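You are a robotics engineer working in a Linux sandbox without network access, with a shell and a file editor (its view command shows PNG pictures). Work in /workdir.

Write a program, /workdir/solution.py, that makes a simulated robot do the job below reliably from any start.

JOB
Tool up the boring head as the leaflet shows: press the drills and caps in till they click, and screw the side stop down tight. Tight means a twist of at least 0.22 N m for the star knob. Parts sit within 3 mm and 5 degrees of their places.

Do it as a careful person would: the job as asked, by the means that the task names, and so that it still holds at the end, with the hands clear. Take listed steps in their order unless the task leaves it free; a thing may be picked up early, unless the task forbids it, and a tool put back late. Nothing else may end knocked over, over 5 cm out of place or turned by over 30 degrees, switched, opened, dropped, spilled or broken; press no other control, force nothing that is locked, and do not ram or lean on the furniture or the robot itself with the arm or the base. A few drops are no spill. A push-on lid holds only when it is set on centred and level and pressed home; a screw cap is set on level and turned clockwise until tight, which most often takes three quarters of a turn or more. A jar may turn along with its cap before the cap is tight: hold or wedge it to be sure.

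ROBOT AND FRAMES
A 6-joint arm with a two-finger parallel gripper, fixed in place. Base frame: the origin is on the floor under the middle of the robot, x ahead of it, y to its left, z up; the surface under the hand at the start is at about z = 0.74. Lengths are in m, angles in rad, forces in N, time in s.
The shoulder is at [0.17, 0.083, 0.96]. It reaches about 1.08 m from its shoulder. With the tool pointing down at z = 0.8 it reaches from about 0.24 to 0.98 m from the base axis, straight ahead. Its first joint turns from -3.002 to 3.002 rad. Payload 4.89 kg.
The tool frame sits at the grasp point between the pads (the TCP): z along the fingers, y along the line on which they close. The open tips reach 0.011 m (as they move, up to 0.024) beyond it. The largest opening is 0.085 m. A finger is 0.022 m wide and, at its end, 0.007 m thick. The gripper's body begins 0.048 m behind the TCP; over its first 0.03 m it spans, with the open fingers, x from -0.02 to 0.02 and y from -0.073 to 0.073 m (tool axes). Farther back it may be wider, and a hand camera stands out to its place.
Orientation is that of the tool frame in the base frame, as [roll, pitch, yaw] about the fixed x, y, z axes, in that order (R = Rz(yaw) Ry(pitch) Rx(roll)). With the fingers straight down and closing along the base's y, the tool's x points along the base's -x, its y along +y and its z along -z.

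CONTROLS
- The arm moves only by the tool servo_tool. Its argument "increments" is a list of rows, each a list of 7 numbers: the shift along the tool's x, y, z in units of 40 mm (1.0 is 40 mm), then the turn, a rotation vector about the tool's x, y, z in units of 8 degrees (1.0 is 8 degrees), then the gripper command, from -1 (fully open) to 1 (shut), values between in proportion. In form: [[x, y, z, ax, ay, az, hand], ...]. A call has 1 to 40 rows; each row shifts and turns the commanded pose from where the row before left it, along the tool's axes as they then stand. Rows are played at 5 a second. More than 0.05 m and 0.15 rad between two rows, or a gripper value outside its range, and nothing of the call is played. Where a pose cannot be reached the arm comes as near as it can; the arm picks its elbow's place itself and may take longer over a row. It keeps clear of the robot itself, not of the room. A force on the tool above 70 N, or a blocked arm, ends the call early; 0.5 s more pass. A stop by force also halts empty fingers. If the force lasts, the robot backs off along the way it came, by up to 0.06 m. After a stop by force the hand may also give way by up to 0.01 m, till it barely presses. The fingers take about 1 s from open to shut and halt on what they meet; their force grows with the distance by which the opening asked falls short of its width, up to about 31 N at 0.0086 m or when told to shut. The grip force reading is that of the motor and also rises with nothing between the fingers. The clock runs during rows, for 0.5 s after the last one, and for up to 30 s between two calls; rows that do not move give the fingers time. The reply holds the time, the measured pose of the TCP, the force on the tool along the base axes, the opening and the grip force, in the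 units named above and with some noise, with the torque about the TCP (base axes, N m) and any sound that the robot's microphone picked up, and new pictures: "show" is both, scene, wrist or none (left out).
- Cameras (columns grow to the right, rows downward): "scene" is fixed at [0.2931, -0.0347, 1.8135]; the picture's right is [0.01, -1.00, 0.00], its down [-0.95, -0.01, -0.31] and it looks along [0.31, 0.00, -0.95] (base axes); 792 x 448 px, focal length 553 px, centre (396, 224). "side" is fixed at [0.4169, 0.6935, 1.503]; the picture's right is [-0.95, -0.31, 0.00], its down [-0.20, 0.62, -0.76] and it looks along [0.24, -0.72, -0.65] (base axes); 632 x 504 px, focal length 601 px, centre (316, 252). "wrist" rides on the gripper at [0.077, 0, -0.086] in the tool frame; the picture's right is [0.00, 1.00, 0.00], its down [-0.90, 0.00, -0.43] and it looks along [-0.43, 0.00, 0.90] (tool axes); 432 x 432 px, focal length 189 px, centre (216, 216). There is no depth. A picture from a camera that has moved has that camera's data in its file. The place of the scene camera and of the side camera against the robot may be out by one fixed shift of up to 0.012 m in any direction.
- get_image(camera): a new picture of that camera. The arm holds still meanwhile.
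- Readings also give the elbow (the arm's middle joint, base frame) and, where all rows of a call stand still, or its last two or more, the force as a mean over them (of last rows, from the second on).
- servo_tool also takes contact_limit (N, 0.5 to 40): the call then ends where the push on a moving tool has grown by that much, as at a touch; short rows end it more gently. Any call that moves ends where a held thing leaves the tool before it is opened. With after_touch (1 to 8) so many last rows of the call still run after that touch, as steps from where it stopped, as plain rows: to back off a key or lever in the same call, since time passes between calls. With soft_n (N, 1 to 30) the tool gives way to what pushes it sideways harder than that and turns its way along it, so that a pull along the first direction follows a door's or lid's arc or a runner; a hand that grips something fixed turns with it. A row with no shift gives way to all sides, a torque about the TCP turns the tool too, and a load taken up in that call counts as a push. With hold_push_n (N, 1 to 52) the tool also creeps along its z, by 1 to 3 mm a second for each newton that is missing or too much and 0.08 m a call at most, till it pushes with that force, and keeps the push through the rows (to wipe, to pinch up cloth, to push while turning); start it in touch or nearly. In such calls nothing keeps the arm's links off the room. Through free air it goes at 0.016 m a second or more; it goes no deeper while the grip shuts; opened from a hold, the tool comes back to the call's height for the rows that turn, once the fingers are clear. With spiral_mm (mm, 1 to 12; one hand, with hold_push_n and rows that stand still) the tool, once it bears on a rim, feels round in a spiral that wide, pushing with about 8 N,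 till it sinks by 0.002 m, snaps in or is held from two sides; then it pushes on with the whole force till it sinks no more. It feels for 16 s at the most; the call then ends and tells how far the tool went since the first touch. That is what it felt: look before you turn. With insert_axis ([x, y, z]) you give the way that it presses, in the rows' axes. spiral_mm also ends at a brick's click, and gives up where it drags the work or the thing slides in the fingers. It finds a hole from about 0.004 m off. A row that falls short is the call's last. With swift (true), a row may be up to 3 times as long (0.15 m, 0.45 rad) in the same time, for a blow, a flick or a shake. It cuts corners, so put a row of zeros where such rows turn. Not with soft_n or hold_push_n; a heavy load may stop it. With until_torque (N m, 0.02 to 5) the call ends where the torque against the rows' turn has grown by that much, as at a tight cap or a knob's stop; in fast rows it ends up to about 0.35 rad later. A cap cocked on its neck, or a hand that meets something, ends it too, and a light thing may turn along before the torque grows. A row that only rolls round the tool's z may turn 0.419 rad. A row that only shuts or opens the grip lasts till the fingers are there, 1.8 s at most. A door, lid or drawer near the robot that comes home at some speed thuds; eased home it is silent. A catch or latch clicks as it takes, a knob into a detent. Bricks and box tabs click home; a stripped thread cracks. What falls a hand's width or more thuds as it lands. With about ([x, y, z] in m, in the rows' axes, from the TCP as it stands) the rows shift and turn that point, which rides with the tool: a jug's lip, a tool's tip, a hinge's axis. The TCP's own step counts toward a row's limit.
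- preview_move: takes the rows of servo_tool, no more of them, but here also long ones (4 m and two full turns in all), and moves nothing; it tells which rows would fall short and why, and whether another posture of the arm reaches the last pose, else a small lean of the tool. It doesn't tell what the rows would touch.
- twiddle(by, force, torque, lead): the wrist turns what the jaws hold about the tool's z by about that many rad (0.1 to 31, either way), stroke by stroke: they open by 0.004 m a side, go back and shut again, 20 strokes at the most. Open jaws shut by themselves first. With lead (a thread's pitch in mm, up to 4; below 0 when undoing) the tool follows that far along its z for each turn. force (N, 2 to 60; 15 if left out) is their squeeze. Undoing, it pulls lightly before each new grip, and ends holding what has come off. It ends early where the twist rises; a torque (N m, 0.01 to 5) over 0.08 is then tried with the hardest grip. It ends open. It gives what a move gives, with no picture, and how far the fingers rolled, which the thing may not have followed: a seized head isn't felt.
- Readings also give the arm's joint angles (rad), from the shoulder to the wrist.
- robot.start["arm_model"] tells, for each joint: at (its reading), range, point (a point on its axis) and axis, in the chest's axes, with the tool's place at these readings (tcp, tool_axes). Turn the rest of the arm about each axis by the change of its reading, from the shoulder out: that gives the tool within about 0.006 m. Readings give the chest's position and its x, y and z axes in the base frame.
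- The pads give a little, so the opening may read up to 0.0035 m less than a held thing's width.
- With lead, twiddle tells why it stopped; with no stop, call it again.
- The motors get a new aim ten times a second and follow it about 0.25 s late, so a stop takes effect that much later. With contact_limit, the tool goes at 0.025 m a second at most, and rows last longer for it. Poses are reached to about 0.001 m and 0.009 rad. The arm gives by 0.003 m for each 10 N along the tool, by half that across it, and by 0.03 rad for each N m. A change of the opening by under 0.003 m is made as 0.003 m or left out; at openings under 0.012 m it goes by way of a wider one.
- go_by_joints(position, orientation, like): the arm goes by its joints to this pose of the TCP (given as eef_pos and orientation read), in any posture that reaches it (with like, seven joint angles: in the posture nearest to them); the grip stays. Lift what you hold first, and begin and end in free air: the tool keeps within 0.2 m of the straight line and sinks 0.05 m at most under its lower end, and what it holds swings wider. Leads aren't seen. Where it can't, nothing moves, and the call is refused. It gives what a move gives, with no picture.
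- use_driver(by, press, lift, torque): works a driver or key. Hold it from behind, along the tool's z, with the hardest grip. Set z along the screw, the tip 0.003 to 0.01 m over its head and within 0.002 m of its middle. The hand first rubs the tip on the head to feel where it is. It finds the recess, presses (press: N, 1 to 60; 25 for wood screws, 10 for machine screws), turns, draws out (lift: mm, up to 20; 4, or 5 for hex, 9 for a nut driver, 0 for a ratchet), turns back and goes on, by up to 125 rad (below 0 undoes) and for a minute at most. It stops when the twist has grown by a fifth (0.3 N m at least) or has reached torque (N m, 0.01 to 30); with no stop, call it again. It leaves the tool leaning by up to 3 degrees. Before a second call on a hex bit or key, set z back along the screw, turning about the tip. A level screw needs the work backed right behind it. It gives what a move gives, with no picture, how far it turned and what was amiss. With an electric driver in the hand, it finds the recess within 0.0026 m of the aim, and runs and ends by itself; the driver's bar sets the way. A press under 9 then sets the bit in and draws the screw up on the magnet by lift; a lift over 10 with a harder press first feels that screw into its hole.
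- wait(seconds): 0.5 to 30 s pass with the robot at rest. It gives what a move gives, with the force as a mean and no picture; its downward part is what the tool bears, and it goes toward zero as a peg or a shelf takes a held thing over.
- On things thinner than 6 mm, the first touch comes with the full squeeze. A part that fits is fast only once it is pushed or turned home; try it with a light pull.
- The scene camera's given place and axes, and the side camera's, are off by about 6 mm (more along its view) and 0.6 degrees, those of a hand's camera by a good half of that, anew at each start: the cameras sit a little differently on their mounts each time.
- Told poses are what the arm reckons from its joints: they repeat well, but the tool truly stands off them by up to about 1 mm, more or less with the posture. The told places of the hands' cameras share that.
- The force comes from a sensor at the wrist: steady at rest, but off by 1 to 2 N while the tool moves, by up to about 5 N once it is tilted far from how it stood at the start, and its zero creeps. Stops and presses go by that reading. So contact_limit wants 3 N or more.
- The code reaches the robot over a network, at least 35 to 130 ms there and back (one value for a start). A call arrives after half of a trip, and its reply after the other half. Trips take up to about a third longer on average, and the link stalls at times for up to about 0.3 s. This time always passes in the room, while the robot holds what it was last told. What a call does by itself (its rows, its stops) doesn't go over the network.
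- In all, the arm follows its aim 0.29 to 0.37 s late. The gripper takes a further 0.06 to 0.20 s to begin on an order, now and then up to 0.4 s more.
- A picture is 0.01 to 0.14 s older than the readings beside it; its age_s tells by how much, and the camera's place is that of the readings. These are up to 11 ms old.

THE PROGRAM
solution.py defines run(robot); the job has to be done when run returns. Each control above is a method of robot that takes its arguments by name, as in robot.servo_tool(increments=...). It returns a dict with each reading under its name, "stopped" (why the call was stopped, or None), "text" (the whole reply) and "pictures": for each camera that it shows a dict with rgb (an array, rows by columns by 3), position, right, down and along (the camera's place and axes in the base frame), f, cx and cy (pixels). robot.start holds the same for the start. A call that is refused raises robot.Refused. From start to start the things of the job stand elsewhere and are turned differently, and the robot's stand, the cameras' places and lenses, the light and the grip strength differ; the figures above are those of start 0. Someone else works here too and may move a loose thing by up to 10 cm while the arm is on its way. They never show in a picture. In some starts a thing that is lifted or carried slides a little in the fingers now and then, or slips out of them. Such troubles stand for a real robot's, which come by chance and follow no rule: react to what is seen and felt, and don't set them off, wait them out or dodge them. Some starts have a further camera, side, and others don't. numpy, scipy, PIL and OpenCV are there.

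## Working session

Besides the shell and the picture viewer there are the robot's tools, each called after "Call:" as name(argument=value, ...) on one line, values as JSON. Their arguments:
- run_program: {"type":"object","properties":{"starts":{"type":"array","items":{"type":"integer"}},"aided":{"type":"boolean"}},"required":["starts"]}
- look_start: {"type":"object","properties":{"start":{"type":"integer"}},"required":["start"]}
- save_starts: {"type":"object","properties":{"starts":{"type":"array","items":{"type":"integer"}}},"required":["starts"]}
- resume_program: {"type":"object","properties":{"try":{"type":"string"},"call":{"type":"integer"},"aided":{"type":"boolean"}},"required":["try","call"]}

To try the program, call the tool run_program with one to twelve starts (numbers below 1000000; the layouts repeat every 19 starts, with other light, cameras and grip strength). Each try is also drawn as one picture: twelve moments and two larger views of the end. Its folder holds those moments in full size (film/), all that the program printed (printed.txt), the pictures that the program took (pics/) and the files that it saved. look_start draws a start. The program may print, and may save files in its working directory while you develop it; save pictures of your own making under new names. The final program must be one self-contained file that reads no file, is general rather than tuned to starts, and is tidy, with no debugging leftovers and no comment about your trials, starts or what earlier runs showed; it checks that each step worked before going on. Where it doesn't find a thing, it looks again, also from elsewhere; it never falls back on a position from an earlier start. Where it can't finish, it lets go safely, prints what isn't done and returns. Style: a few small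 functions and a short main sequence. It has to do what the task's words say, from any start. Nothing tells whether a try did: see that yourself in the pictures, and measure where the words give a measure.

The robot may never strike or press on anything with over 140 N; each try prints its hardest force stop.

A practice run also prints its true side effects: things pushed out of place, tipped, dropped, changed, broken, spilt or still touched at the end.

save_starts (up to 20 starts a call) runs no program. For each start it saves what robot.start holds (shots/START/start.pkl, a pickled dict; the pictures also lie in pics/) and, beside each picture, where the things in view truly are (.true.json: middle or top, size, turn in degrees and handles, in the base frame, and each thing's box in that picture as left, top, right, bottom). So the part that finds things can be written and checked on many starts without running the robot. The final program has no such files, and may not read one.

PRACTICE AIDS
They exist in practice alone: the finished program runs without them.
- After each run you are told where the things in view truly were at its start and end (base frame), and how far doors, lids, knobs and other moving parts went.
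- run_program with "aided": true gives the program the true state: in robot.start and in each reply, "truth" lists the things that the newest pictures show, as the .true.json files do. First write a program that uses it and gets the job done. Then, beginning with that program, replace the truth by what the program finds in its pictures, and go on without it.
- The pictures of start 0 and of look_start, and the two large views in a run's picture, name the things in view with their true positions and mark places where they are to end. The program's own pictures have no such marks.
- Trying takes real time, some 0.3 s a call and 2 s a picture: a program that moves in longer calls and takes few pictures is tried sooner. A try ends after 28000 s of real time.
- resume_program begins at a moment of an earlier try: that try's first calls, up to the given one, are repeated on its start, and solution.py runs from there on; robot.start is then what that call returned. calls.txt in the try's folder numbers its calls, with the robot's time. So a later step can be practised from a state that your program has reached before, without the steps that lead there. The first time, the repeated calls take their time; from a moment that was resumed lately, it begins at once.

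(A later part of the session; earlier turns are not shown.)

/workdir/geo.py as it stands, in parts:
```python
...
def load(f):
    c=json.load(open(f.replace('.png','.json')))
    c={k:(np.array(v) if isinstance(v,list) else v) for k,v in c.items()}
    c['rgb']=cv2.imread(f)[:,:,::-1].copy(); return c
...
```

View /workdir/v/a.png

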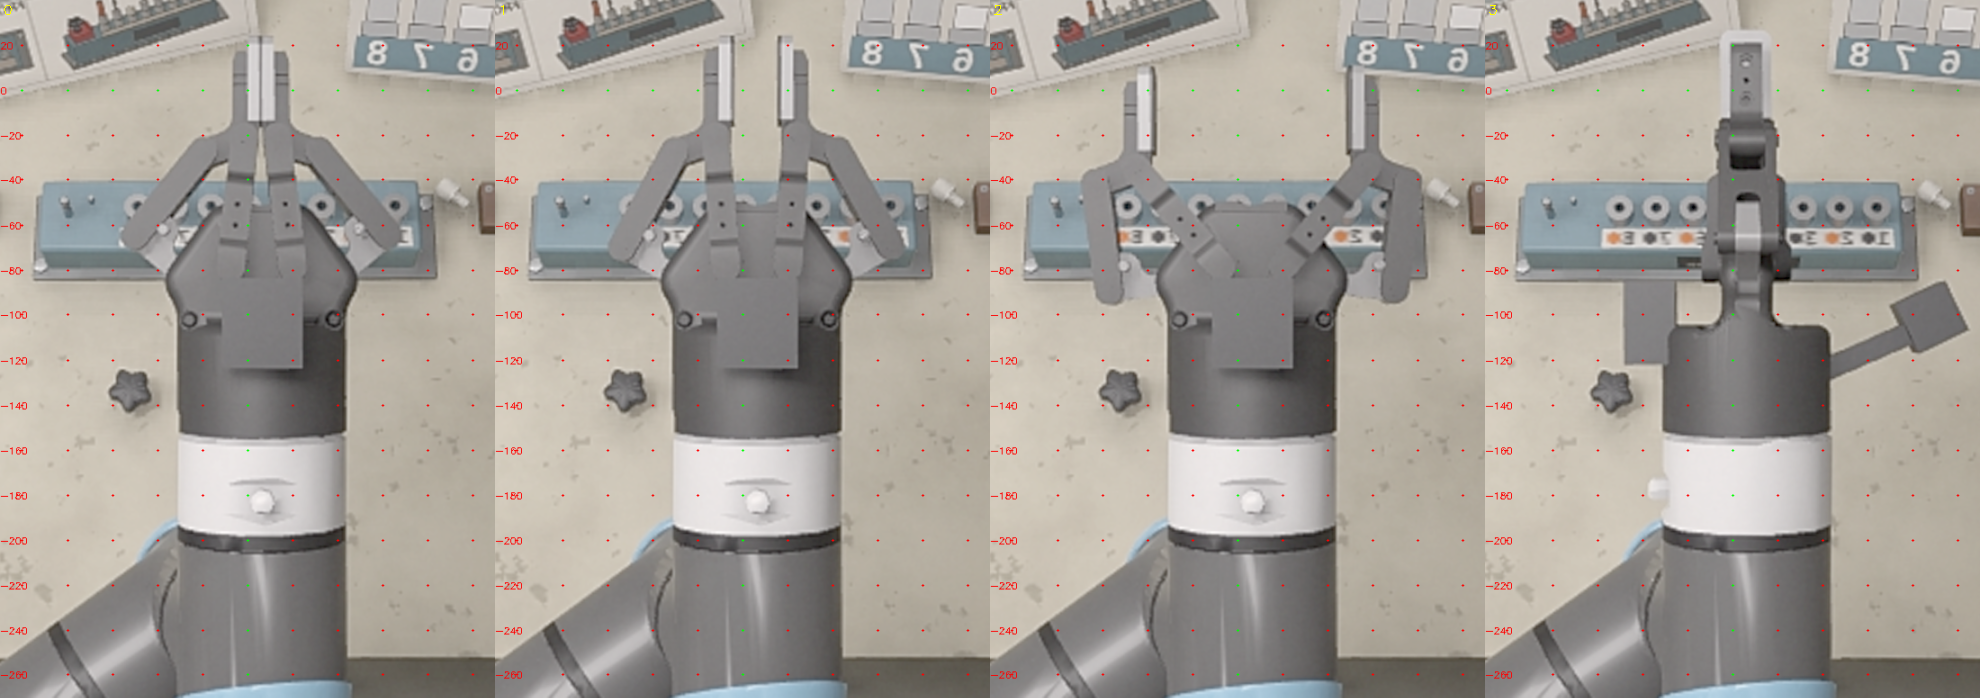

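```bash
cd /workdir
mkdir -p src && cat > src/a_base.py <<'EOF'
"""Tools up the boring head as its leaflet shows: six drills, two caps, the side stop and its knob.

Poses are 4 x 4 matrices in the base frame. Lengths are in m, angles in rad, forces in N.
"""
from itertools import product

import cv2
import numpy as np
from scipy import ndimage
from scipy.optimize import least_squares, linear_sum_assignment, minimize
from scipy.spatial.transform import Rotation

TABLE = 0.74
UP = np.array([0.0, 0.0, 1.0])
DEG = np.pi / 180


class Trouble(Exception):
    """A step did not work."""


# ---------------------------------------------------------------- poses

def shift(x=0.0, y=0.0, z=0.0):
    pose = np.eye(4)
    pose[:3, 3] = x, y, z
    return pose


def turn(x=0.0, y=0.0, z=0.0):
    pose = np.eye(4)
    pose[:3, :3] = cv2.Rodrigues(np.array([x, y, z], float))[0]
    return pose


def flat(x, y, yaw, z=TABLE):
    return shift(x, y, z) @ turn(z=yaw)


def inverse(pose):
    return np.linalg.inv(pose)


def apply(pose, points):
    return np.asarray(points, float) @ pose[:3, :3].T + pose[:3, 3]


def yaw_of(pose):
    return np.arctan2(pose[1, 0], pose[0, 0])


def wrap(angle):
    return (angle + np.pi) % (2 * np.pi) - np.pi


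def apart(a, b):
    """The distance and the angle between two poses."""
    cosine = (np.trace(a[:3, :3].T @ b[:3, :3]) - 1) / 2
    return np.linalg.norm(a[:3, 3] - b[:3, 3]), np.arccos(np.clip(cosine, -1, 1))


def hand(heading, lean=0.0):
    """The tool pointing down with its camera looking along heading; lean swings the fingers that way."""
    return turn(z=heading) @ turn(y=np.pi - lean)


def grid(*ranges):
    """The points of a box that is given as (from, to, count) for each axis."""
    return np.array(list(product(*(np.linspace(*r) for r in ranges))))

EOF
cat > src/b_arm.py <<'EOF'

# ---------------------------------------------------------------- the arm and the room it needs

OPEN = 0.085
CAMERA = shift(0.077, 0, -0.086) @ turn(y=-25.4 * DEG) @ turn(z=np.pi / 2)


def tip_reach(gap):
    """How far the fingertips reach beyond the TCP."""
    return np.sqrt(0.0572 ** 2 - (gap / 2 - 0.005) ** 2) - 0.033


@cache
def hand_spheres(gap):
    """Spheres (x, y, z, radius) in the tool frame that fill the hand."""
    tip, inner = tip_reach(gap), gap / 2
    knuckle = np.array([0, inner + 0.025, tip - 0.052])
    heel = np.array([0, 0.056 + gap * 0.13, -0.066 - gap * 0.27])
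    finger = [(grid((-0.011, 0.011, 5), (inner, inner + 0.007, 2), (tip - 0.038, tip, 8)), 0.0),
              (grid((-0.007, 0.007, 4), (inner + 0.013, inner + 0.013, 1), (tip - 0.04, tip - 0.006, 8)), 0.0),
              (grid((-0.007, 0.007, 3), (inner + 0.009, inner + 0.009, 1), (tip - 0.055, tip - 0.045, 2)), 0.007),
              (np.linspace(knuckle, heel, 6) + [0.007, 0, 0], 0.0075),
              (np.linspace(knuckle, heel, 6) - [0.007, 0, 0], 0.0075),
              (grid((-0.012, 0.012, 3), (inner * 0.7 + 0.012, inner * 0.7 + 0.012, 1), (-0.06, -0.045, 2)), 0.008)]
    body = [(grid((-0.009, 0.009, 2), (-0.03, 0.03, 5), (-0.1, -0.064, 3)), 0.014),
            (grid((0, 0, 1), (0, 0, 1), (-0.26, -0.125, 6)), 0.043),
            (grid((-0.04, -0.04, 1), (-0.007, 0.007, 2), (-0.112, -0.096, 2)), 0.018),
            (np.linspace([0.045, 0, -0.118], [0.082, 0, -0.1], 3), 0.02)]
    pieces = finger + [(points * [1, -1, 1], radius) for points, radius in finger] + body
    return np.vstack([np.column_stack([points, np.full(len(points), radius)]) for points, radius in pieces])


def clearance(spheres, blocks):
    """The least distance from spheres to upright blocks: rows of x, y, yaw, half sizes, rounding, top."""
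    x, y, yaw, half_x, half_y, rounding, top = np.asarray(blocks, float).T[:, :, None]
    dx, dy = spheres[:, 0] - x, spheres[:, 1] - y
    u = np.abs(dx * np.cos(yaw) + dy * np.sin(yaw)) - half_x
    v = np.abs(dy * np.cos(yaw) - dx * np.sin(yaw)) - half_y
    side = np.hypot(np.maximum(u, 0), np.maximum(v, 0)) + np.minimum(np.maximum(u, v), 0) - rounding
    over = spheres[:, 2] - top
    distance = np.hypot(np.maximum(side, 0), np.maximum(over, 0)) + np.minimum(np.maximum(side, over), 0)
    return (distance - spheres[:, 3]).min()


def measured(reply):
    pose = shift(*reply["eef_pos"])
    pose[:3, :3] = Rotation.from_euler("xyz", reply["orientation"]).as_matrix()
    return pose


class Arm:
    """Plays poses as rows, and knows which poses can be reached."""

    def __init__(self, robot):
        self.robot, self.reply = robot, robot.start
        self.aim, self.gap, self.sounds = measured(robot.start), OPEN, []
        model = robot.start["arm_model"]
        points, axis = np.array(model["point"]), np.array(model["axis"][1])
        spans = [b - a - (b - a) @ axis * axis for a, b in zip(points[2:4], points[3:5])]
        self.upper, self.fore = np.linalg.norm(spans, axis=1)
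        self.offset = (points[5] - points[0]) @ axis
        self.shoulder = points[0] + robot.start["chest position"]
        self.wrist, self.length = 0.1, 0.242

    @property
    def pose(self):
        return measured(self.reply)

    def bearing(self, point):
        return np.arctan2(point[1] - self.shoulder[1], point[0] - self.shoulder[0])

    def links(self, pose):
        """Spheres that fill the wrist and forearm at this pose; None if it is out of reach."""
        centre = pose[:3, 3] - self.length * pose[:3, 2]
        radius = np.linalg.norm((centre - self.shoulder)[:2])
        if radius < 0.28:
            return None
        pan = self.bearing(centre) - np.arcsin(self.offset / radius)
        normal = np.array([-np.sin(pan), np.cos(pan), 0])
        back = np.cross(normal, pose[:3, 2])
        if np.linalg.norm(back) < 0.5:
            return None
        back /= np.linalg.norm(back)
        joint = centre + self.wrist * back
        span = joint - self.offset * normal - self.shoulder
        far = np.linalg.norm(span)
        roll = np.arctan2(back @ pose[:3, 1], back @ pose[:3, 0])
        if not 0.26 < far < self.upper + self.fore - 0.008 or abs(roll) > 2.95:
            return None
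        along = (self.upper ** 2 - self.fore ** 2 + far ** 2) / (2 * far)
        elbow = self.shoulder + (along * span + np.sqrt(self.upper ** 2 - along ** 2) * np.cross(span, normal)) / far
        spine = np.vstack([centre - 0.02 * pose[:3, 2], np.linspace(joint, joint - 0.14 * normal, 4),
                           centre + 0.05 * back, np.linspace(self.shoulder + span, elbow, 6)])
        return np.column_stack([spine, np.full(len(spine), 0.065)])

    def room(self, pose, gap, blocks, load=()):
        """The clearance of hand, load and arm at this pose; negative if it can't be taken."""
        links = self.links(pose)
        if links is None:
            return -1.0
        spheres = np.vstack([hand_spheres(round(gap, 3)), np.reshape(load, (-1, 4))])
        spheres[:, :3] = apply(pose, spheres[:, :3])
        return clearance(np.vstack([spheres, links]), blocks)

    def between(self, start, end, step=0.04):
        """Poses on a straight line; the hand spins the way that its last joint allows."""
        def split(pose):
            axis = np.cross(-UP, pose[:3, 2])
            tilt = axis * np.arccos(np.clip(-pose[2, 2], -1, 1)) / max(np.linalg.norm(axis), 1e-9)
            centre = pose[:3, 3] - self.length * pose[:3, 2]
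            pan = self.bearing(centre) - np.arcsin(min(1, self.offset / np.linalg.norm((centre - self.shoulder)[:2])))
            return np.r_[pose[:3, 3], tilt, pan + wrap(yaw_of(turn(*-tilt) @ pose @ inverse(hand(0))) - pan)]
        a, b = split(start), split(end)
        if apart(start, end)[1] < 0.3:
            b[6] = a[6] + wrap(b[6] - a[6])
        count = int(np.ceil(max(np.linalg.norm(b[:3] - a[:3]) / step, np.linalg.norm(b[3:] - a[3:]) / 0.11, 1)))
        return [shift(*v[:3]) @ turn(*v[3:6]) @ hand(v[6]) for v in np.linspace(a, b, count + 1)[1:]]

    def note(self, reply):
        self.reply = reply
        if reply.get("heard"):
            self.sounds.append(reply["heard"])
        return reply["stopped"]

    def play(self, poses, **options):
        """Runs through the poses. Returns why it was stopped, or None."""
        for first in range(0, len(poses), 40):
            rows = []
            for pose in poses[first:first + 40]:
                step, self.aim = inverse(self.aim) @ pose, pose
                spin = Rotation.from_matrix(step[:3, :3]).as_rotvec()
                rows.append(np.r_[step[:3, 3] / 0.04, spin / (8 * DEG), 1 - 2 * self.gap / OPEN].tolist())
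            if self.note(self.robot.servo_tool(increments=rows, **options)):
                self.aim = self.pose
                return self.reply["stopped"]
        return None

    def line(self, end, step=0.04, **options):
        return self.play(self.between(self.aim, end, step), **options)

    def grip(self, gap):
        """Sets the opening and returns what it reads."""
        self.gap = min(gap, OPEN)
        self.play([self.aim])
        return self.reply["finger_gap"]

EOF
sed -i 's/^from itertools import product/from functools import cache\nfrom itertools import product/' src/a_base.py
cat > t_collect.py <<'EOF'
import pickle
def view_pose(target, heading, lean, distance, row=-0.22):
    tool = hand(heading, lean)
    cam = tool @ CAMERA
    d = cam[:3, :3] @ [0, row, 1]; d /= np.linalg.norm(d)
    return shift(*(np.array(target) - distance * d - cam[:3, 3])) @ tool

def run(robot):
    arm = Arm(robot); log = []
    def pic(tag, cam='wrist'):
        r = robot.get_image(camera=cam); log.append((tag, r['pictures'][cam], arm.pose, r['truth'])); return r
    b = arm.bearing(arm.pose[:3, 3])
    T = list(robot.start['truth'])
    d = [t for t in T if 'drill' in t['name']][0]
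    fw = np.radians(d['yaw'] + 90)
    side = fw + (1.0 if b > fw + 0.3 else -1.0)
    arm.line(shift(0.06 + 0.45 * np.cos(side), 0.45 * np.sin(side), 1.08) @ hand(side))
    T += pic('park', 'scene')['truth']
    D = {t['name']: t for t in T}
    c = (np.array(D['thin orange drill']['centre']) + D['medium orange drill']['centre']) / 2
    H = flat(c[0], c[1], fw) @ shift(-0.025, 0.029, 0)
    log.append(('H', H, None, T))
    blocks = [[0, 0, 0, 3, 3, 0, TABLE], [*apply(H, [0, -0.03, 0])[:2], fw, 0.04, 0.19, 0, 0.832]]
    blocks += [[*t['centre'][:2], 0, 0, 0, 0.025, t['foot_top_z'][1]] for t in T if t['tilt'] in (0, 1, 90) and t['name'] not in ('leaflet', 'set-up card')]
    for k, (dx, top) in enumerate(((0.15, 0.79), (0.18, 0.86), (0.21, 0.93), (0.24, 1.02))):
        blocks.append([*apply(H, [dx + 0.2, 0, 0])[:2], fw, 0.2, 1, 0, top])
    def look(tag, target, options):
        for heading, lean, dist in options:
            P = view_pose(target, fw + heading * DEG, lean * DEG, dist)
            if arm.room(P, OPEN, blocks) > 0.015:
                path = arm.between(arm.aim, P)
                if min(arm.room(p, OPEN, blocks) for p in path) < 0.01:
                    m = apply(H, [-0.25, 0, 0.25]); M = shift(*m) @ hand(fw, 0.3)
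                    A = shift(z=0.04) @ arm.aim; B = shift(z=0.04) @ P
                    path = arm.between(arm.aim, A) + arm.between(A, M) + arm.between(M, B) + arm.between(B, P)
                s = arm.play(path); pic(tag)
                print(tag, heading, lean, dist, s, np.round((arm.pose - P)[:3, 3] * 1e3, 1), round(arm.reply['joint angles'][6], 2)); return
        print(tag, 'NO VIEW')
    for y in (-0.35, 0, 0.35):
        look('survey', apply(H, [-0.08, y, 0]), [(0, l, 0.4) for l in (0, 10, 20)])
    for y, hd, ln in ((0, 0, 0), (0.04, 80, 5), (0, 0, 30), (-0.06, -80, 5), (-0.08, 0, 10)):
        look('head', apply(H, [0, y, 0.076]), [(h, ln + l, dd) for h in (hd, hd * 0.7) for dd in (0.15, 0.18) for l in (0, 10, 20)])
    for y in (0.261, -0.369):
        for hd, ln in ((25, 20), (-25, 20)):
            look('rack', apply(H, [0.025, y, 0.03]), [(hd, ln + l, dd) for dd in (0.19, 0.22) for l in (0, 10, 20)])
    seen = []
    for t in T:
        if t['name'] in ('blanking cap', 'side stop', 'star knob') and t['centre'] not in seen:
            seen.append(t['centre'])
            for hd in (40, -40):
                look(t['name'], t['centre'], [(h, l, dd) for dd in (0.17, 0.2, 0.24, 0.28) for h in (hd, hd / 2) for l in (0, 10, 20, 30)])
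    pickle.dump(log, open('log.pkl', 'wb'))
EOF
cat src/a_base.py src/b_arm.py t_collect.py > solution.py; python3 - <<'EOF'
import pickle,numpy as np
from solution import *
class R: start=pickle.load(open('shots/0/start.pkl','rb'))
a=Arm(R); print(a.upper,a.fore,a.offset,a.shoulder); print(a.links(a.pose).round(3), R.start['elbow'])
print((a.pose@CAMERA).round(3), R.start['pictures']['wrist']['position'],R.start['pictures']['wrist']['right'],R.start['pictures']['wrist']['down'])
print(tip_reach(np.array([0,0.02,0.04,0.06,0.085])), len(hand_spheres(0.02)))
EOF
```

```text
0.4250473145427459 0.391994545370213 0.13406 [ 5.990e-02 -1.000e-04  9.602e-01]
[[ 0.435 -0.278  1.347  0.065]
 [ 0.375 -0.198  1.328  0.065]
 [ 0.338 -0.226  1.328  0.065]
 [ 0.301 -0.254  1.328  0.065]
 [ 0.263 -0.282  1.328  0.065]
 [ 0.405 -0.238  1.328  0.065]
 [ 0.268 -0.278  1.328  0.065]
 [ 0.222 -0.216  1.339  0.065]
 [ 0.175 -0.154  1.35   0.065]
 [ 0.129 -0.092  1.361  0.065]
 [ 0.082 -0.03   1.372  0.065]
 [ 0.035  0.033  1.383  0.065]] [0.0409, 0.0371, 1.3829]
[[-2.000e-03  9.030e-01  4.290e-01  3.580e-01]
 [ 1.000e+00  1.000e-03  2.000e-03 -2.770e-01]
 [ 2.000e-03  4.290e-01 -9.030e-01  1.171e+00]
 [ 0.000e+00  0.000e+00  0.000e+00  1.000e+00]] [ 0.3587 -0.2782  1.1721] [-0.0024  1.      0.0027] [9.037e-01 9.000e-04 4.283e-01]
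[0.02398105 0.02398105 0.02219819 0.01844745 0.01019248] 315
```

Call:
run_program(starts=[9,15], aided=true)

```text
start 9: the program ran to its end; ended at 75 s after 42 calls; force stops 0; side effects: none; picture: runs/007_start9/film.png
truly, at the start (base frame, m): side stop middle [1.032, 0.3, 0.754], turned -6.0 degrees; thick black drill middle [0.95, 0.244, 0.786], turned -90.0 degrees; medium orange drill middle [0.95, -0.302, 0.786], turned -90.0 degrees; blanking cap middle [0.801, 0.149, 0.75], turned 38.0 degrees; thin orange drill middle [0.95, 0.202, 0.786], turned -90.0 degrees; thin black drill middle [0.95, -0.386, 0.786], turned -90.0 degrees; blanking cap middle [0.841, -0.172, 0.75], turned 27.0 degrees; medium black drill middle [0.95, 0.328, 0.786], turned -90.0 degrees; thick orange drill middle [0.95, -0.344, 0.786], turned -90.0 degrees; star knob middle [0.87, -0.039, 0.756], turned -166.0 degrees
truly, at the end (base frame, m): side stop middle [1.032, 0.3, 0.754], turned -6.0 degrees; thick black drill middle [0.95, 0.244, 0.786], turned -90.0 degrees; medium orange drill middle [0.95, -0.302, 0.786], turned -90.0 degrees; blanking cap middle [0.801, 0.149, 0.75], turned 38.0 degrees; thin orange drill middle [0.95, 0.202, 0.786], turned -90.0 degrees; thin black drill middle [0.95, -0.386, 0.786], turned -90.0 degrees; blanking cap middle [0.841, -0.172, 0.75], turned 27.0 degrees; medium black drill middle [0.95, 0.328, 0.786], turned -90.0 degrees; thick orange drill middle [0.95, -0.344, 0.786], turned -90.0 degrees; star knob middle [0.87, -0.039, 0.756], turned -166.0 degrees; leaflet middle [1.158, -0.295, 0.873], turned -100.0 degrees; set-up card middle [1.167, 0.199, 0.829], turned -86.0 degrees
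survey 0 10 0.4 None [0.5 1.2 0. ] -0.67
survey 0 0 0.4 None [ 0.1  0.6 -0.2] -0.2
survey 0 0 0.4 None [ 1.2 -0.3  0.8] 0.24
head 0 10 0.15 None [-0.1  1.1  0.4] -0.18
head 80 5 0.15 None [0.5 0.6 0.2] -1.51
head 0 30 0.15 None [0.5 1.1 0.1] -0.18
head -80 5 0.15 None [0.6 0.9 0.4] 1.13
head 0 10 0.15 None [ 0.6  1.5 -0.3] -0.27
rack 25 20 0.19 None [0.8 0.  0.3] -0.33
rack -25 20 0.19 None [0.5 0.8 0.2] 0.58
rack 25 30 0.19 None [1.5 1.2 0.1] -1.07
rack -25 20 0.19 None [1.8 1.5 0.2] -0.12
side stop 40 30 0.17 None [ 1.   0.2 -0.7] -0.54
side stop -20.0 30 0.2 None [-0.3  0.8 -0. ] 0.53
blanking cap 40 10 0.17 None [ 0.4  1.3 -0.2] -0.68
blanking cap -40 0 0.17 None [ 0.2  1.  -0.2] 0.69
blanking cap 20.0 30 0.17 None [1.2 1.2 0.1] -0.79
blanking cap -20.0 30 0.17 None [ 0.7  1.  -0.1] -0.04
star knob 40 0 0.2 None [0.3 1.4 0.3] -0.88
star knob -40 0 0.2 None [1.3 1.  0. ] 0.46

start 15: the program ran to its end; ended at 68 s after 42 calls; force stops 0; side effects: none; picture: runs/007_start15/film.png
truly, at the start (base frame, m): side stop middle [0.419, 0.804, 0.754], turned -4.0 degrees; thick black drill middle [0.429, 0.632, 0.786], turned -45.0 degrees; medium orange drill middle [0.815, 0.246, 0.786], turned -45.0 degrees; blanking cap middle [0.562, 0.641, 0.75], turned 43.0 degrees; thin orange drill middle [0.458, 0.602, 0.786], turned -45.0 degrees; thin black drill middle [0.874, 0.187, 0.786], turned -45.0 degrees; blanking cap middle [0.628, 0.263, 0.75], turned 12.0 degrees; medium black drill middle [0.369, 0.692, 0.786], turned -45.0 degrees; thick orange drill middle [0.844, 0.216, 0.786], turned -45.0 degrees; star knob middle [0.584, 0.354, 0.756], turned 96.0 degrees
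truly, at the end (base frame, m): side stop middle [0.419, 0.804, 0.754], turned -4.0 degrees; thick black drill middle [0.429, 0.632, 0.786], turned -45.0 degrees; medium orange drill middle [0.815, 0.246, 0.786], turned -45.0 degrees; blanking cap middle [0.562, 0.641, 0.75], turned 43.0 degrees; thin orange drill middle [0.458, 0.602, 0.786], turned -45.0 degrees; thin black drill middle [0.874, 0.187, 0.786], turned -45.0 degrees; blanking cap middle [0.628, 0.263, 0.75], turned 12.0 degrees; medium black drill middle [0.369, 0.692, 0.786], turned -45.0 degrees; thick orange drill middle [0.844, 0.216, 0.786], turned -45.0 degrees; star knob middle [0.584, 0.354, 0.756], turned 96.0 degrees; set-up card middle [0.666, 0.788, 0.829], turned -32.0 degrees
survey 0 0 0.4 None [-698.5  279.1   30.8] -0.48
survey 0 0 0.4 None [-464.4   30.8   30.9] -0.45
survey 0 0 0.4 None [-218.3 -216.8   31. ] -0.44
head 0 0 0.15 None [-222.6   95.5   30.9] -0.84
head 80 5 0.15 None [-216.5   24.2   31.9] -2.23
head 0 30 0.15 None [-194.9   84.6   30.9] -0.99
head -80 5 0.15 None [-166.4  160.3   31. ] 0.43
head 0 10 0.15 None [-191.   154.    31.7] -0.97
rack 25 20 0.19 None [-282.9 -113.6   31.4] -1.06
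rack -25 20 0.19 None [-284.2 -114.5   31.3] -0.07
rack 25 20 0.19 None [-100.3  377.8   31.1] -1.66
rack -25 20 0.19 None [-101.2  376.7   31.7] -0.72
side stop 20.0 30 0.17 None [-407.3 -183.5   30.8] -0.62
side stop -20.0 30 0.17 None [-409.  -187.    30.9] 0.16
blanking cap 40 30 0.17 None [-333.9  -17.4   32. ] -1.43
blanking cap -40 30 0.17 None [-336.   -23.6   31.3] 0.17
blanking cap 40 30 0.17 None [-70.2 164.7  32.2] -2.08
blanking cap -40 30 0.17 None [-72.1 158.3  32.4] -0.49
star knob 40 0 0.2 None [-153.6   89.1   32.1] -1.66
star knob -40 0 0.2 None [-141.7  121.5   31.8] -0.31
```

```bash
cd /workdir && head -8 runs/007_start15/calls.txt; python3 - <<'EOF'
import pickle,numpy as np
np.set_printoptions(precision=3,suppress=True)
L=pickle.load(open('runs/007_start15/log.pkl','rb'))
for t,p,P,T in L[:5]:
    if P is not None: print(t,P[:3,3],P[:3,0],P[:3,2])
    else: print(p)
EOF
```

```text
1 4.2 s servo_tool
2 4.2 s get_image
3 5.8 s servo_tool
4 5.9 s get_image
5 6.8 s servo_tool
6 6.9 s get_image
7 7.8 s servo_tool
8 7.9 s get_image
park [-0.035  0.44   1.08 ] [ 0.215 -0.977  0.   ] [-0.004 -0.001 -1.   ]
[[ 0.707 -0.707  0.     0.598]
 [ 0.707  0.707  0.     0.427]
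 [ 0.     0.     1.     0.74 ]
 [ 0.     0.     0.     1.   ]]
survey [0.082 0.393 1.075] [ 0.075 -0.997  0.004] [-0.003 -0.004 -1.   ]
survey [0.068 0.392 1.075] [ 0.075 -0.997  0.004] [-0.001 -0.004 -1.   ]
survey [0.067 0.392 1.075] [ 0.075 -0.997  0.004] [-0.001 -0.004 -1.   ]
```

View /workdir/runs/007_start15/film.png

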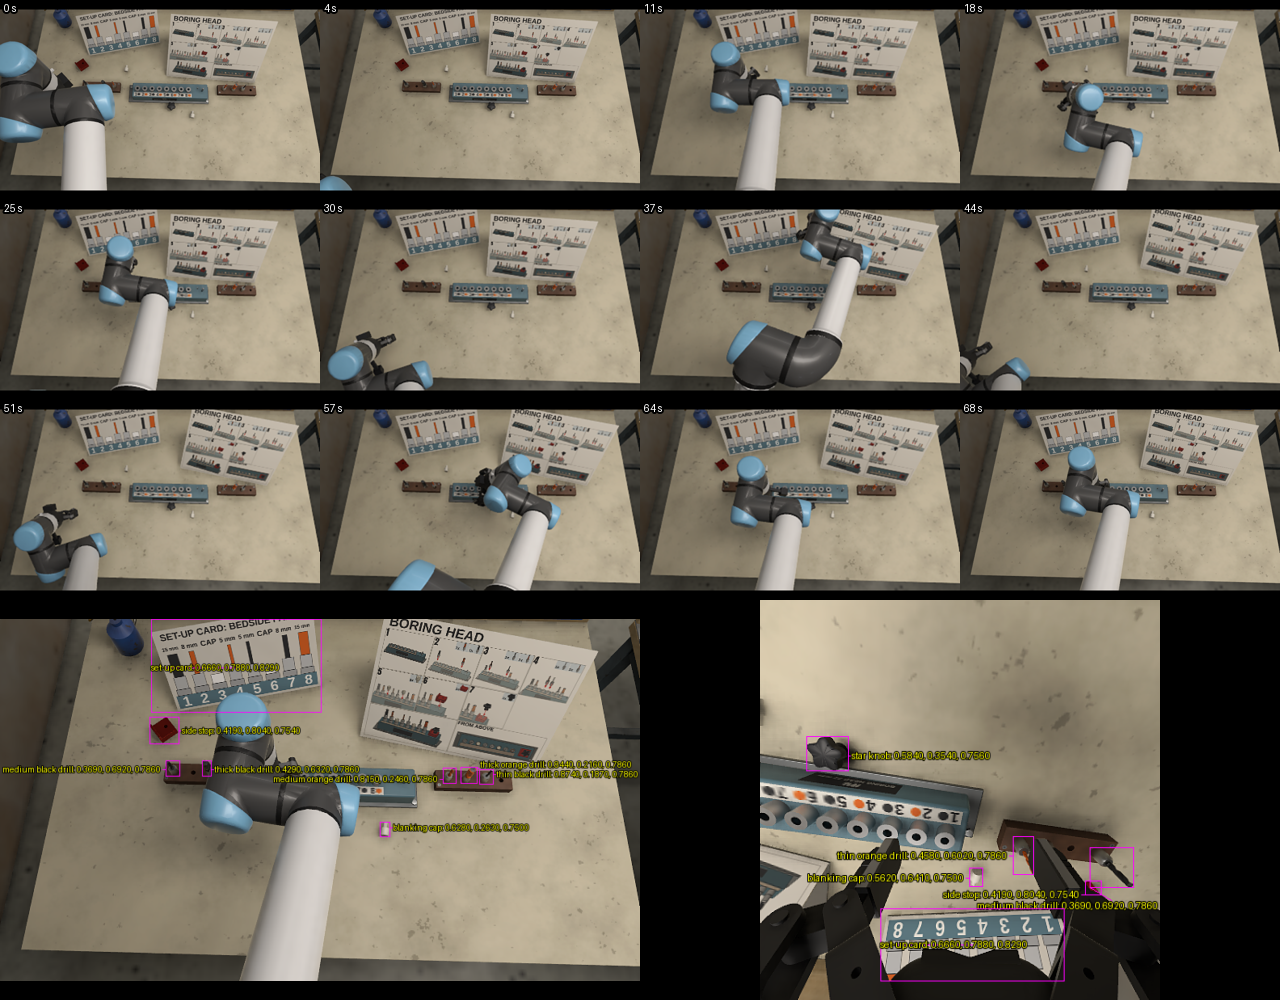

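```bash
cd /workdir && cat src/a_base.py src/b_arm.py t_collect.py > solution.py; python3 - <<'EOF'
s=open('solution.py').read()
s=s.replace("s = arm.play(path); pic(tag)","s = arm.play(path); print(arm.reply['text'], arm.reply.keys(), [p[:3,3].round(3) for p in path]); raise SystemExit")
open('solution.py','w').write(s)
EOF
```

```text
(no output)
```

Call:
run_program(starts=[15], aided=true)

```text
start 15: the program ran to its end; ended at 6 s after 3 calls; force stops 0; side effects: none; picture: runs/008_start15/film.png
truly, at the start (base frame, m): side stop middle [0.419, 0.804, 0.754], turned -4.0 degrees; thick black drill middle [0.429, 0.632, 0.786], turned -45.0 degrees; medium orange drill middle [0.815, 0.246, 0.786], turned -45.0 degrees; blanking cap middle [0.562, 0.641, 0.75], turned 43.0 degrees; thin orange drill middle [0.458, 0.602, 0.786], turned -45.0 degrees; thin black drill middle [0.874, 0.187, 0.786], turned -45.0 degrees; blanking cap middle [0.628, 0.263, 0.75], turned 12.0 degrees; medium black drill middle [0.369, 0.692, 0.786], turned -45.0 degrees; thick orange drill middle [0.844, 0.216, 0.786], turned -45.0 degrees; star knob middle [0.584, 0.354, 0.756], turned 96.0 degrees
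truly, at the end (base frame, m): side stop middle [0.419, 0.804, 0.754], turned -4.0 degrees; thick black drill middle [0.429, 0.632, 0.786], turned -45.0 degrees; medium orange drill middle [0.815, 0.246, 0.786], turned -45.0 degrees; blanking cap middle [0.562, 0.641, 0.75], turned 43.0 degrees; thin orange drill middle [0.458, 0.602, 0.786], turned -45.0 degrees; thin black drill middle [0.874, 0.187, 0.786], turned -45.0 degrees; blanking cap middle [0.628, 0.263, 0.75], turned 12.0 degrees; medium black drill middle [0.369, 0.692, 0.786], turned -45.0 degrees; thick orange drill middle [0.844, 0.216, 0.786], turned -45.0 degrees; star knob middle [0.584, 0.354, 0.756], turned 96.0 degrees
time: 5.9
eef_pos: [0.0816, 0.3927, 1.0747]
orientation: [3.142, 0.0, -1.498]
wrist_force: [0.3, 0.0, 0.5]
moment: [0.0, 0.03, 0.01]
finger_gap: 0.0853
grip_force: 0.0
joint angles: [1.169, -0.283, 0.0, 1.984, 1.702, 1.571, -0.475]
elbow: [0.0068, -0.1058, 1.368]
out of reach, approached as far as the arm can: row 4 (row 4: the arm would meet the robot's body; short by 0.034 m and 0.035 rad)
joints allow a turn about the tool's z of: [3.491, -2.443]
chest position: [0.0, 0.0001, 0.9601]
chest axes: [[1.0, 0.0, 0.0], [0.0, 1.0, 0.0], [0.0, 0.0, 1.0]] dict_keys(['stopped', 'text', 'time', 'eef_pos', 'orientation', 'wrist_force', 'moment', 'finger_gap', 'grip_force', 'joint angles', 'elbow', 'out of reach, approached as far as the arm can', "joints allow a turn about the tool's z of", 'chest position', 'chest axes', 'truth', 'pictures']) [array([1.000e-03, 4.250e-01, 1.078e+00]), array([0.038, 0.41 , 1.077]), array([0.075, 0.395, 1.075]), array([0.113, 0.38 , 1.073]), array([0.15 , 0.366, 1.072]), array([0.187, 0.351, 1.07 ]), array([0.224, 0.336, 1.068]), array([0.261, 0.321, 1.067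]), array([0.298, 0.306, 1.065]), array([0.335, 0.291, 1.064]), array([0.372, 0.277, 1.062]), array([0.409, 0.262, 1.06 ]), array([0.446, 0.247, 1.059]), array([0.483, 0.232, 1.057]), array([0.52 , 0.217, 1.055]), array([0.558, 0.203, 1.054]), array([0.595, 0.188, 1.052]), array([0.632, 0.173, 1.05 ]), array([0.669, 0.158, 1.049]), array([0.706, 0.143, 1.047]), array([0.743, 0.128, 1.045]), array([0.78 , 0.114, 1.044])]
```

```bash
cd /workdir
python3 - <<'EOF'
s=open('src/b_arm.py').read()
s=s.replace('''        return reply["stopped"]

''','''        return reply["stopped"] or ("out of reach" if "out of reach" in reply["text"] else None)

''',1)
s=s.replace('''            if self.note(self.robot.servo_tool(increments=rows, **options)):
                self.aim = self.pose
                return self.reply["stopped"]
''','''            stopped = self.note(self.robot.servo_tool(increments=rows, **options))
            if stopped:
                self.aim = self.pose
                return stopped
''')
open('src/b_arm.py','w').write(s)
s=open('t_collect.py').read()
s=s.replace("side = fw + (1.0 if b > fw + 0.3 else -1.0)","side = fw + (0.8 if b > fw + 0.3 else -0.8)").replace("0.45 * np","0.55 * np")
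s=s.replace("""                print(tag, heading, lean, dist, s, np.round((arm.pose - P)[:3, 3] * 1e3, 1), round(arm.reply['joint angles'][6], 2)); return""","""                if s: print(tag, heading, lean, dist, s)
                return""")
s=s.replace("apply(H, [-0.08, y, 0]), [(0, l, 0.4)","apply(H, [0.0, y, 0]), [(0, l, 0.38)").replace("for l in (0, 10, 20)])\n    for y, hd","for l in (0, 10, 20, 30)])\n    for y, hd")
open('t_collect.py','w').write(s)
EOF
cat src/a_base.py src/b_arm.py t_collect.py > solution.py
```

```text
(no output)
```

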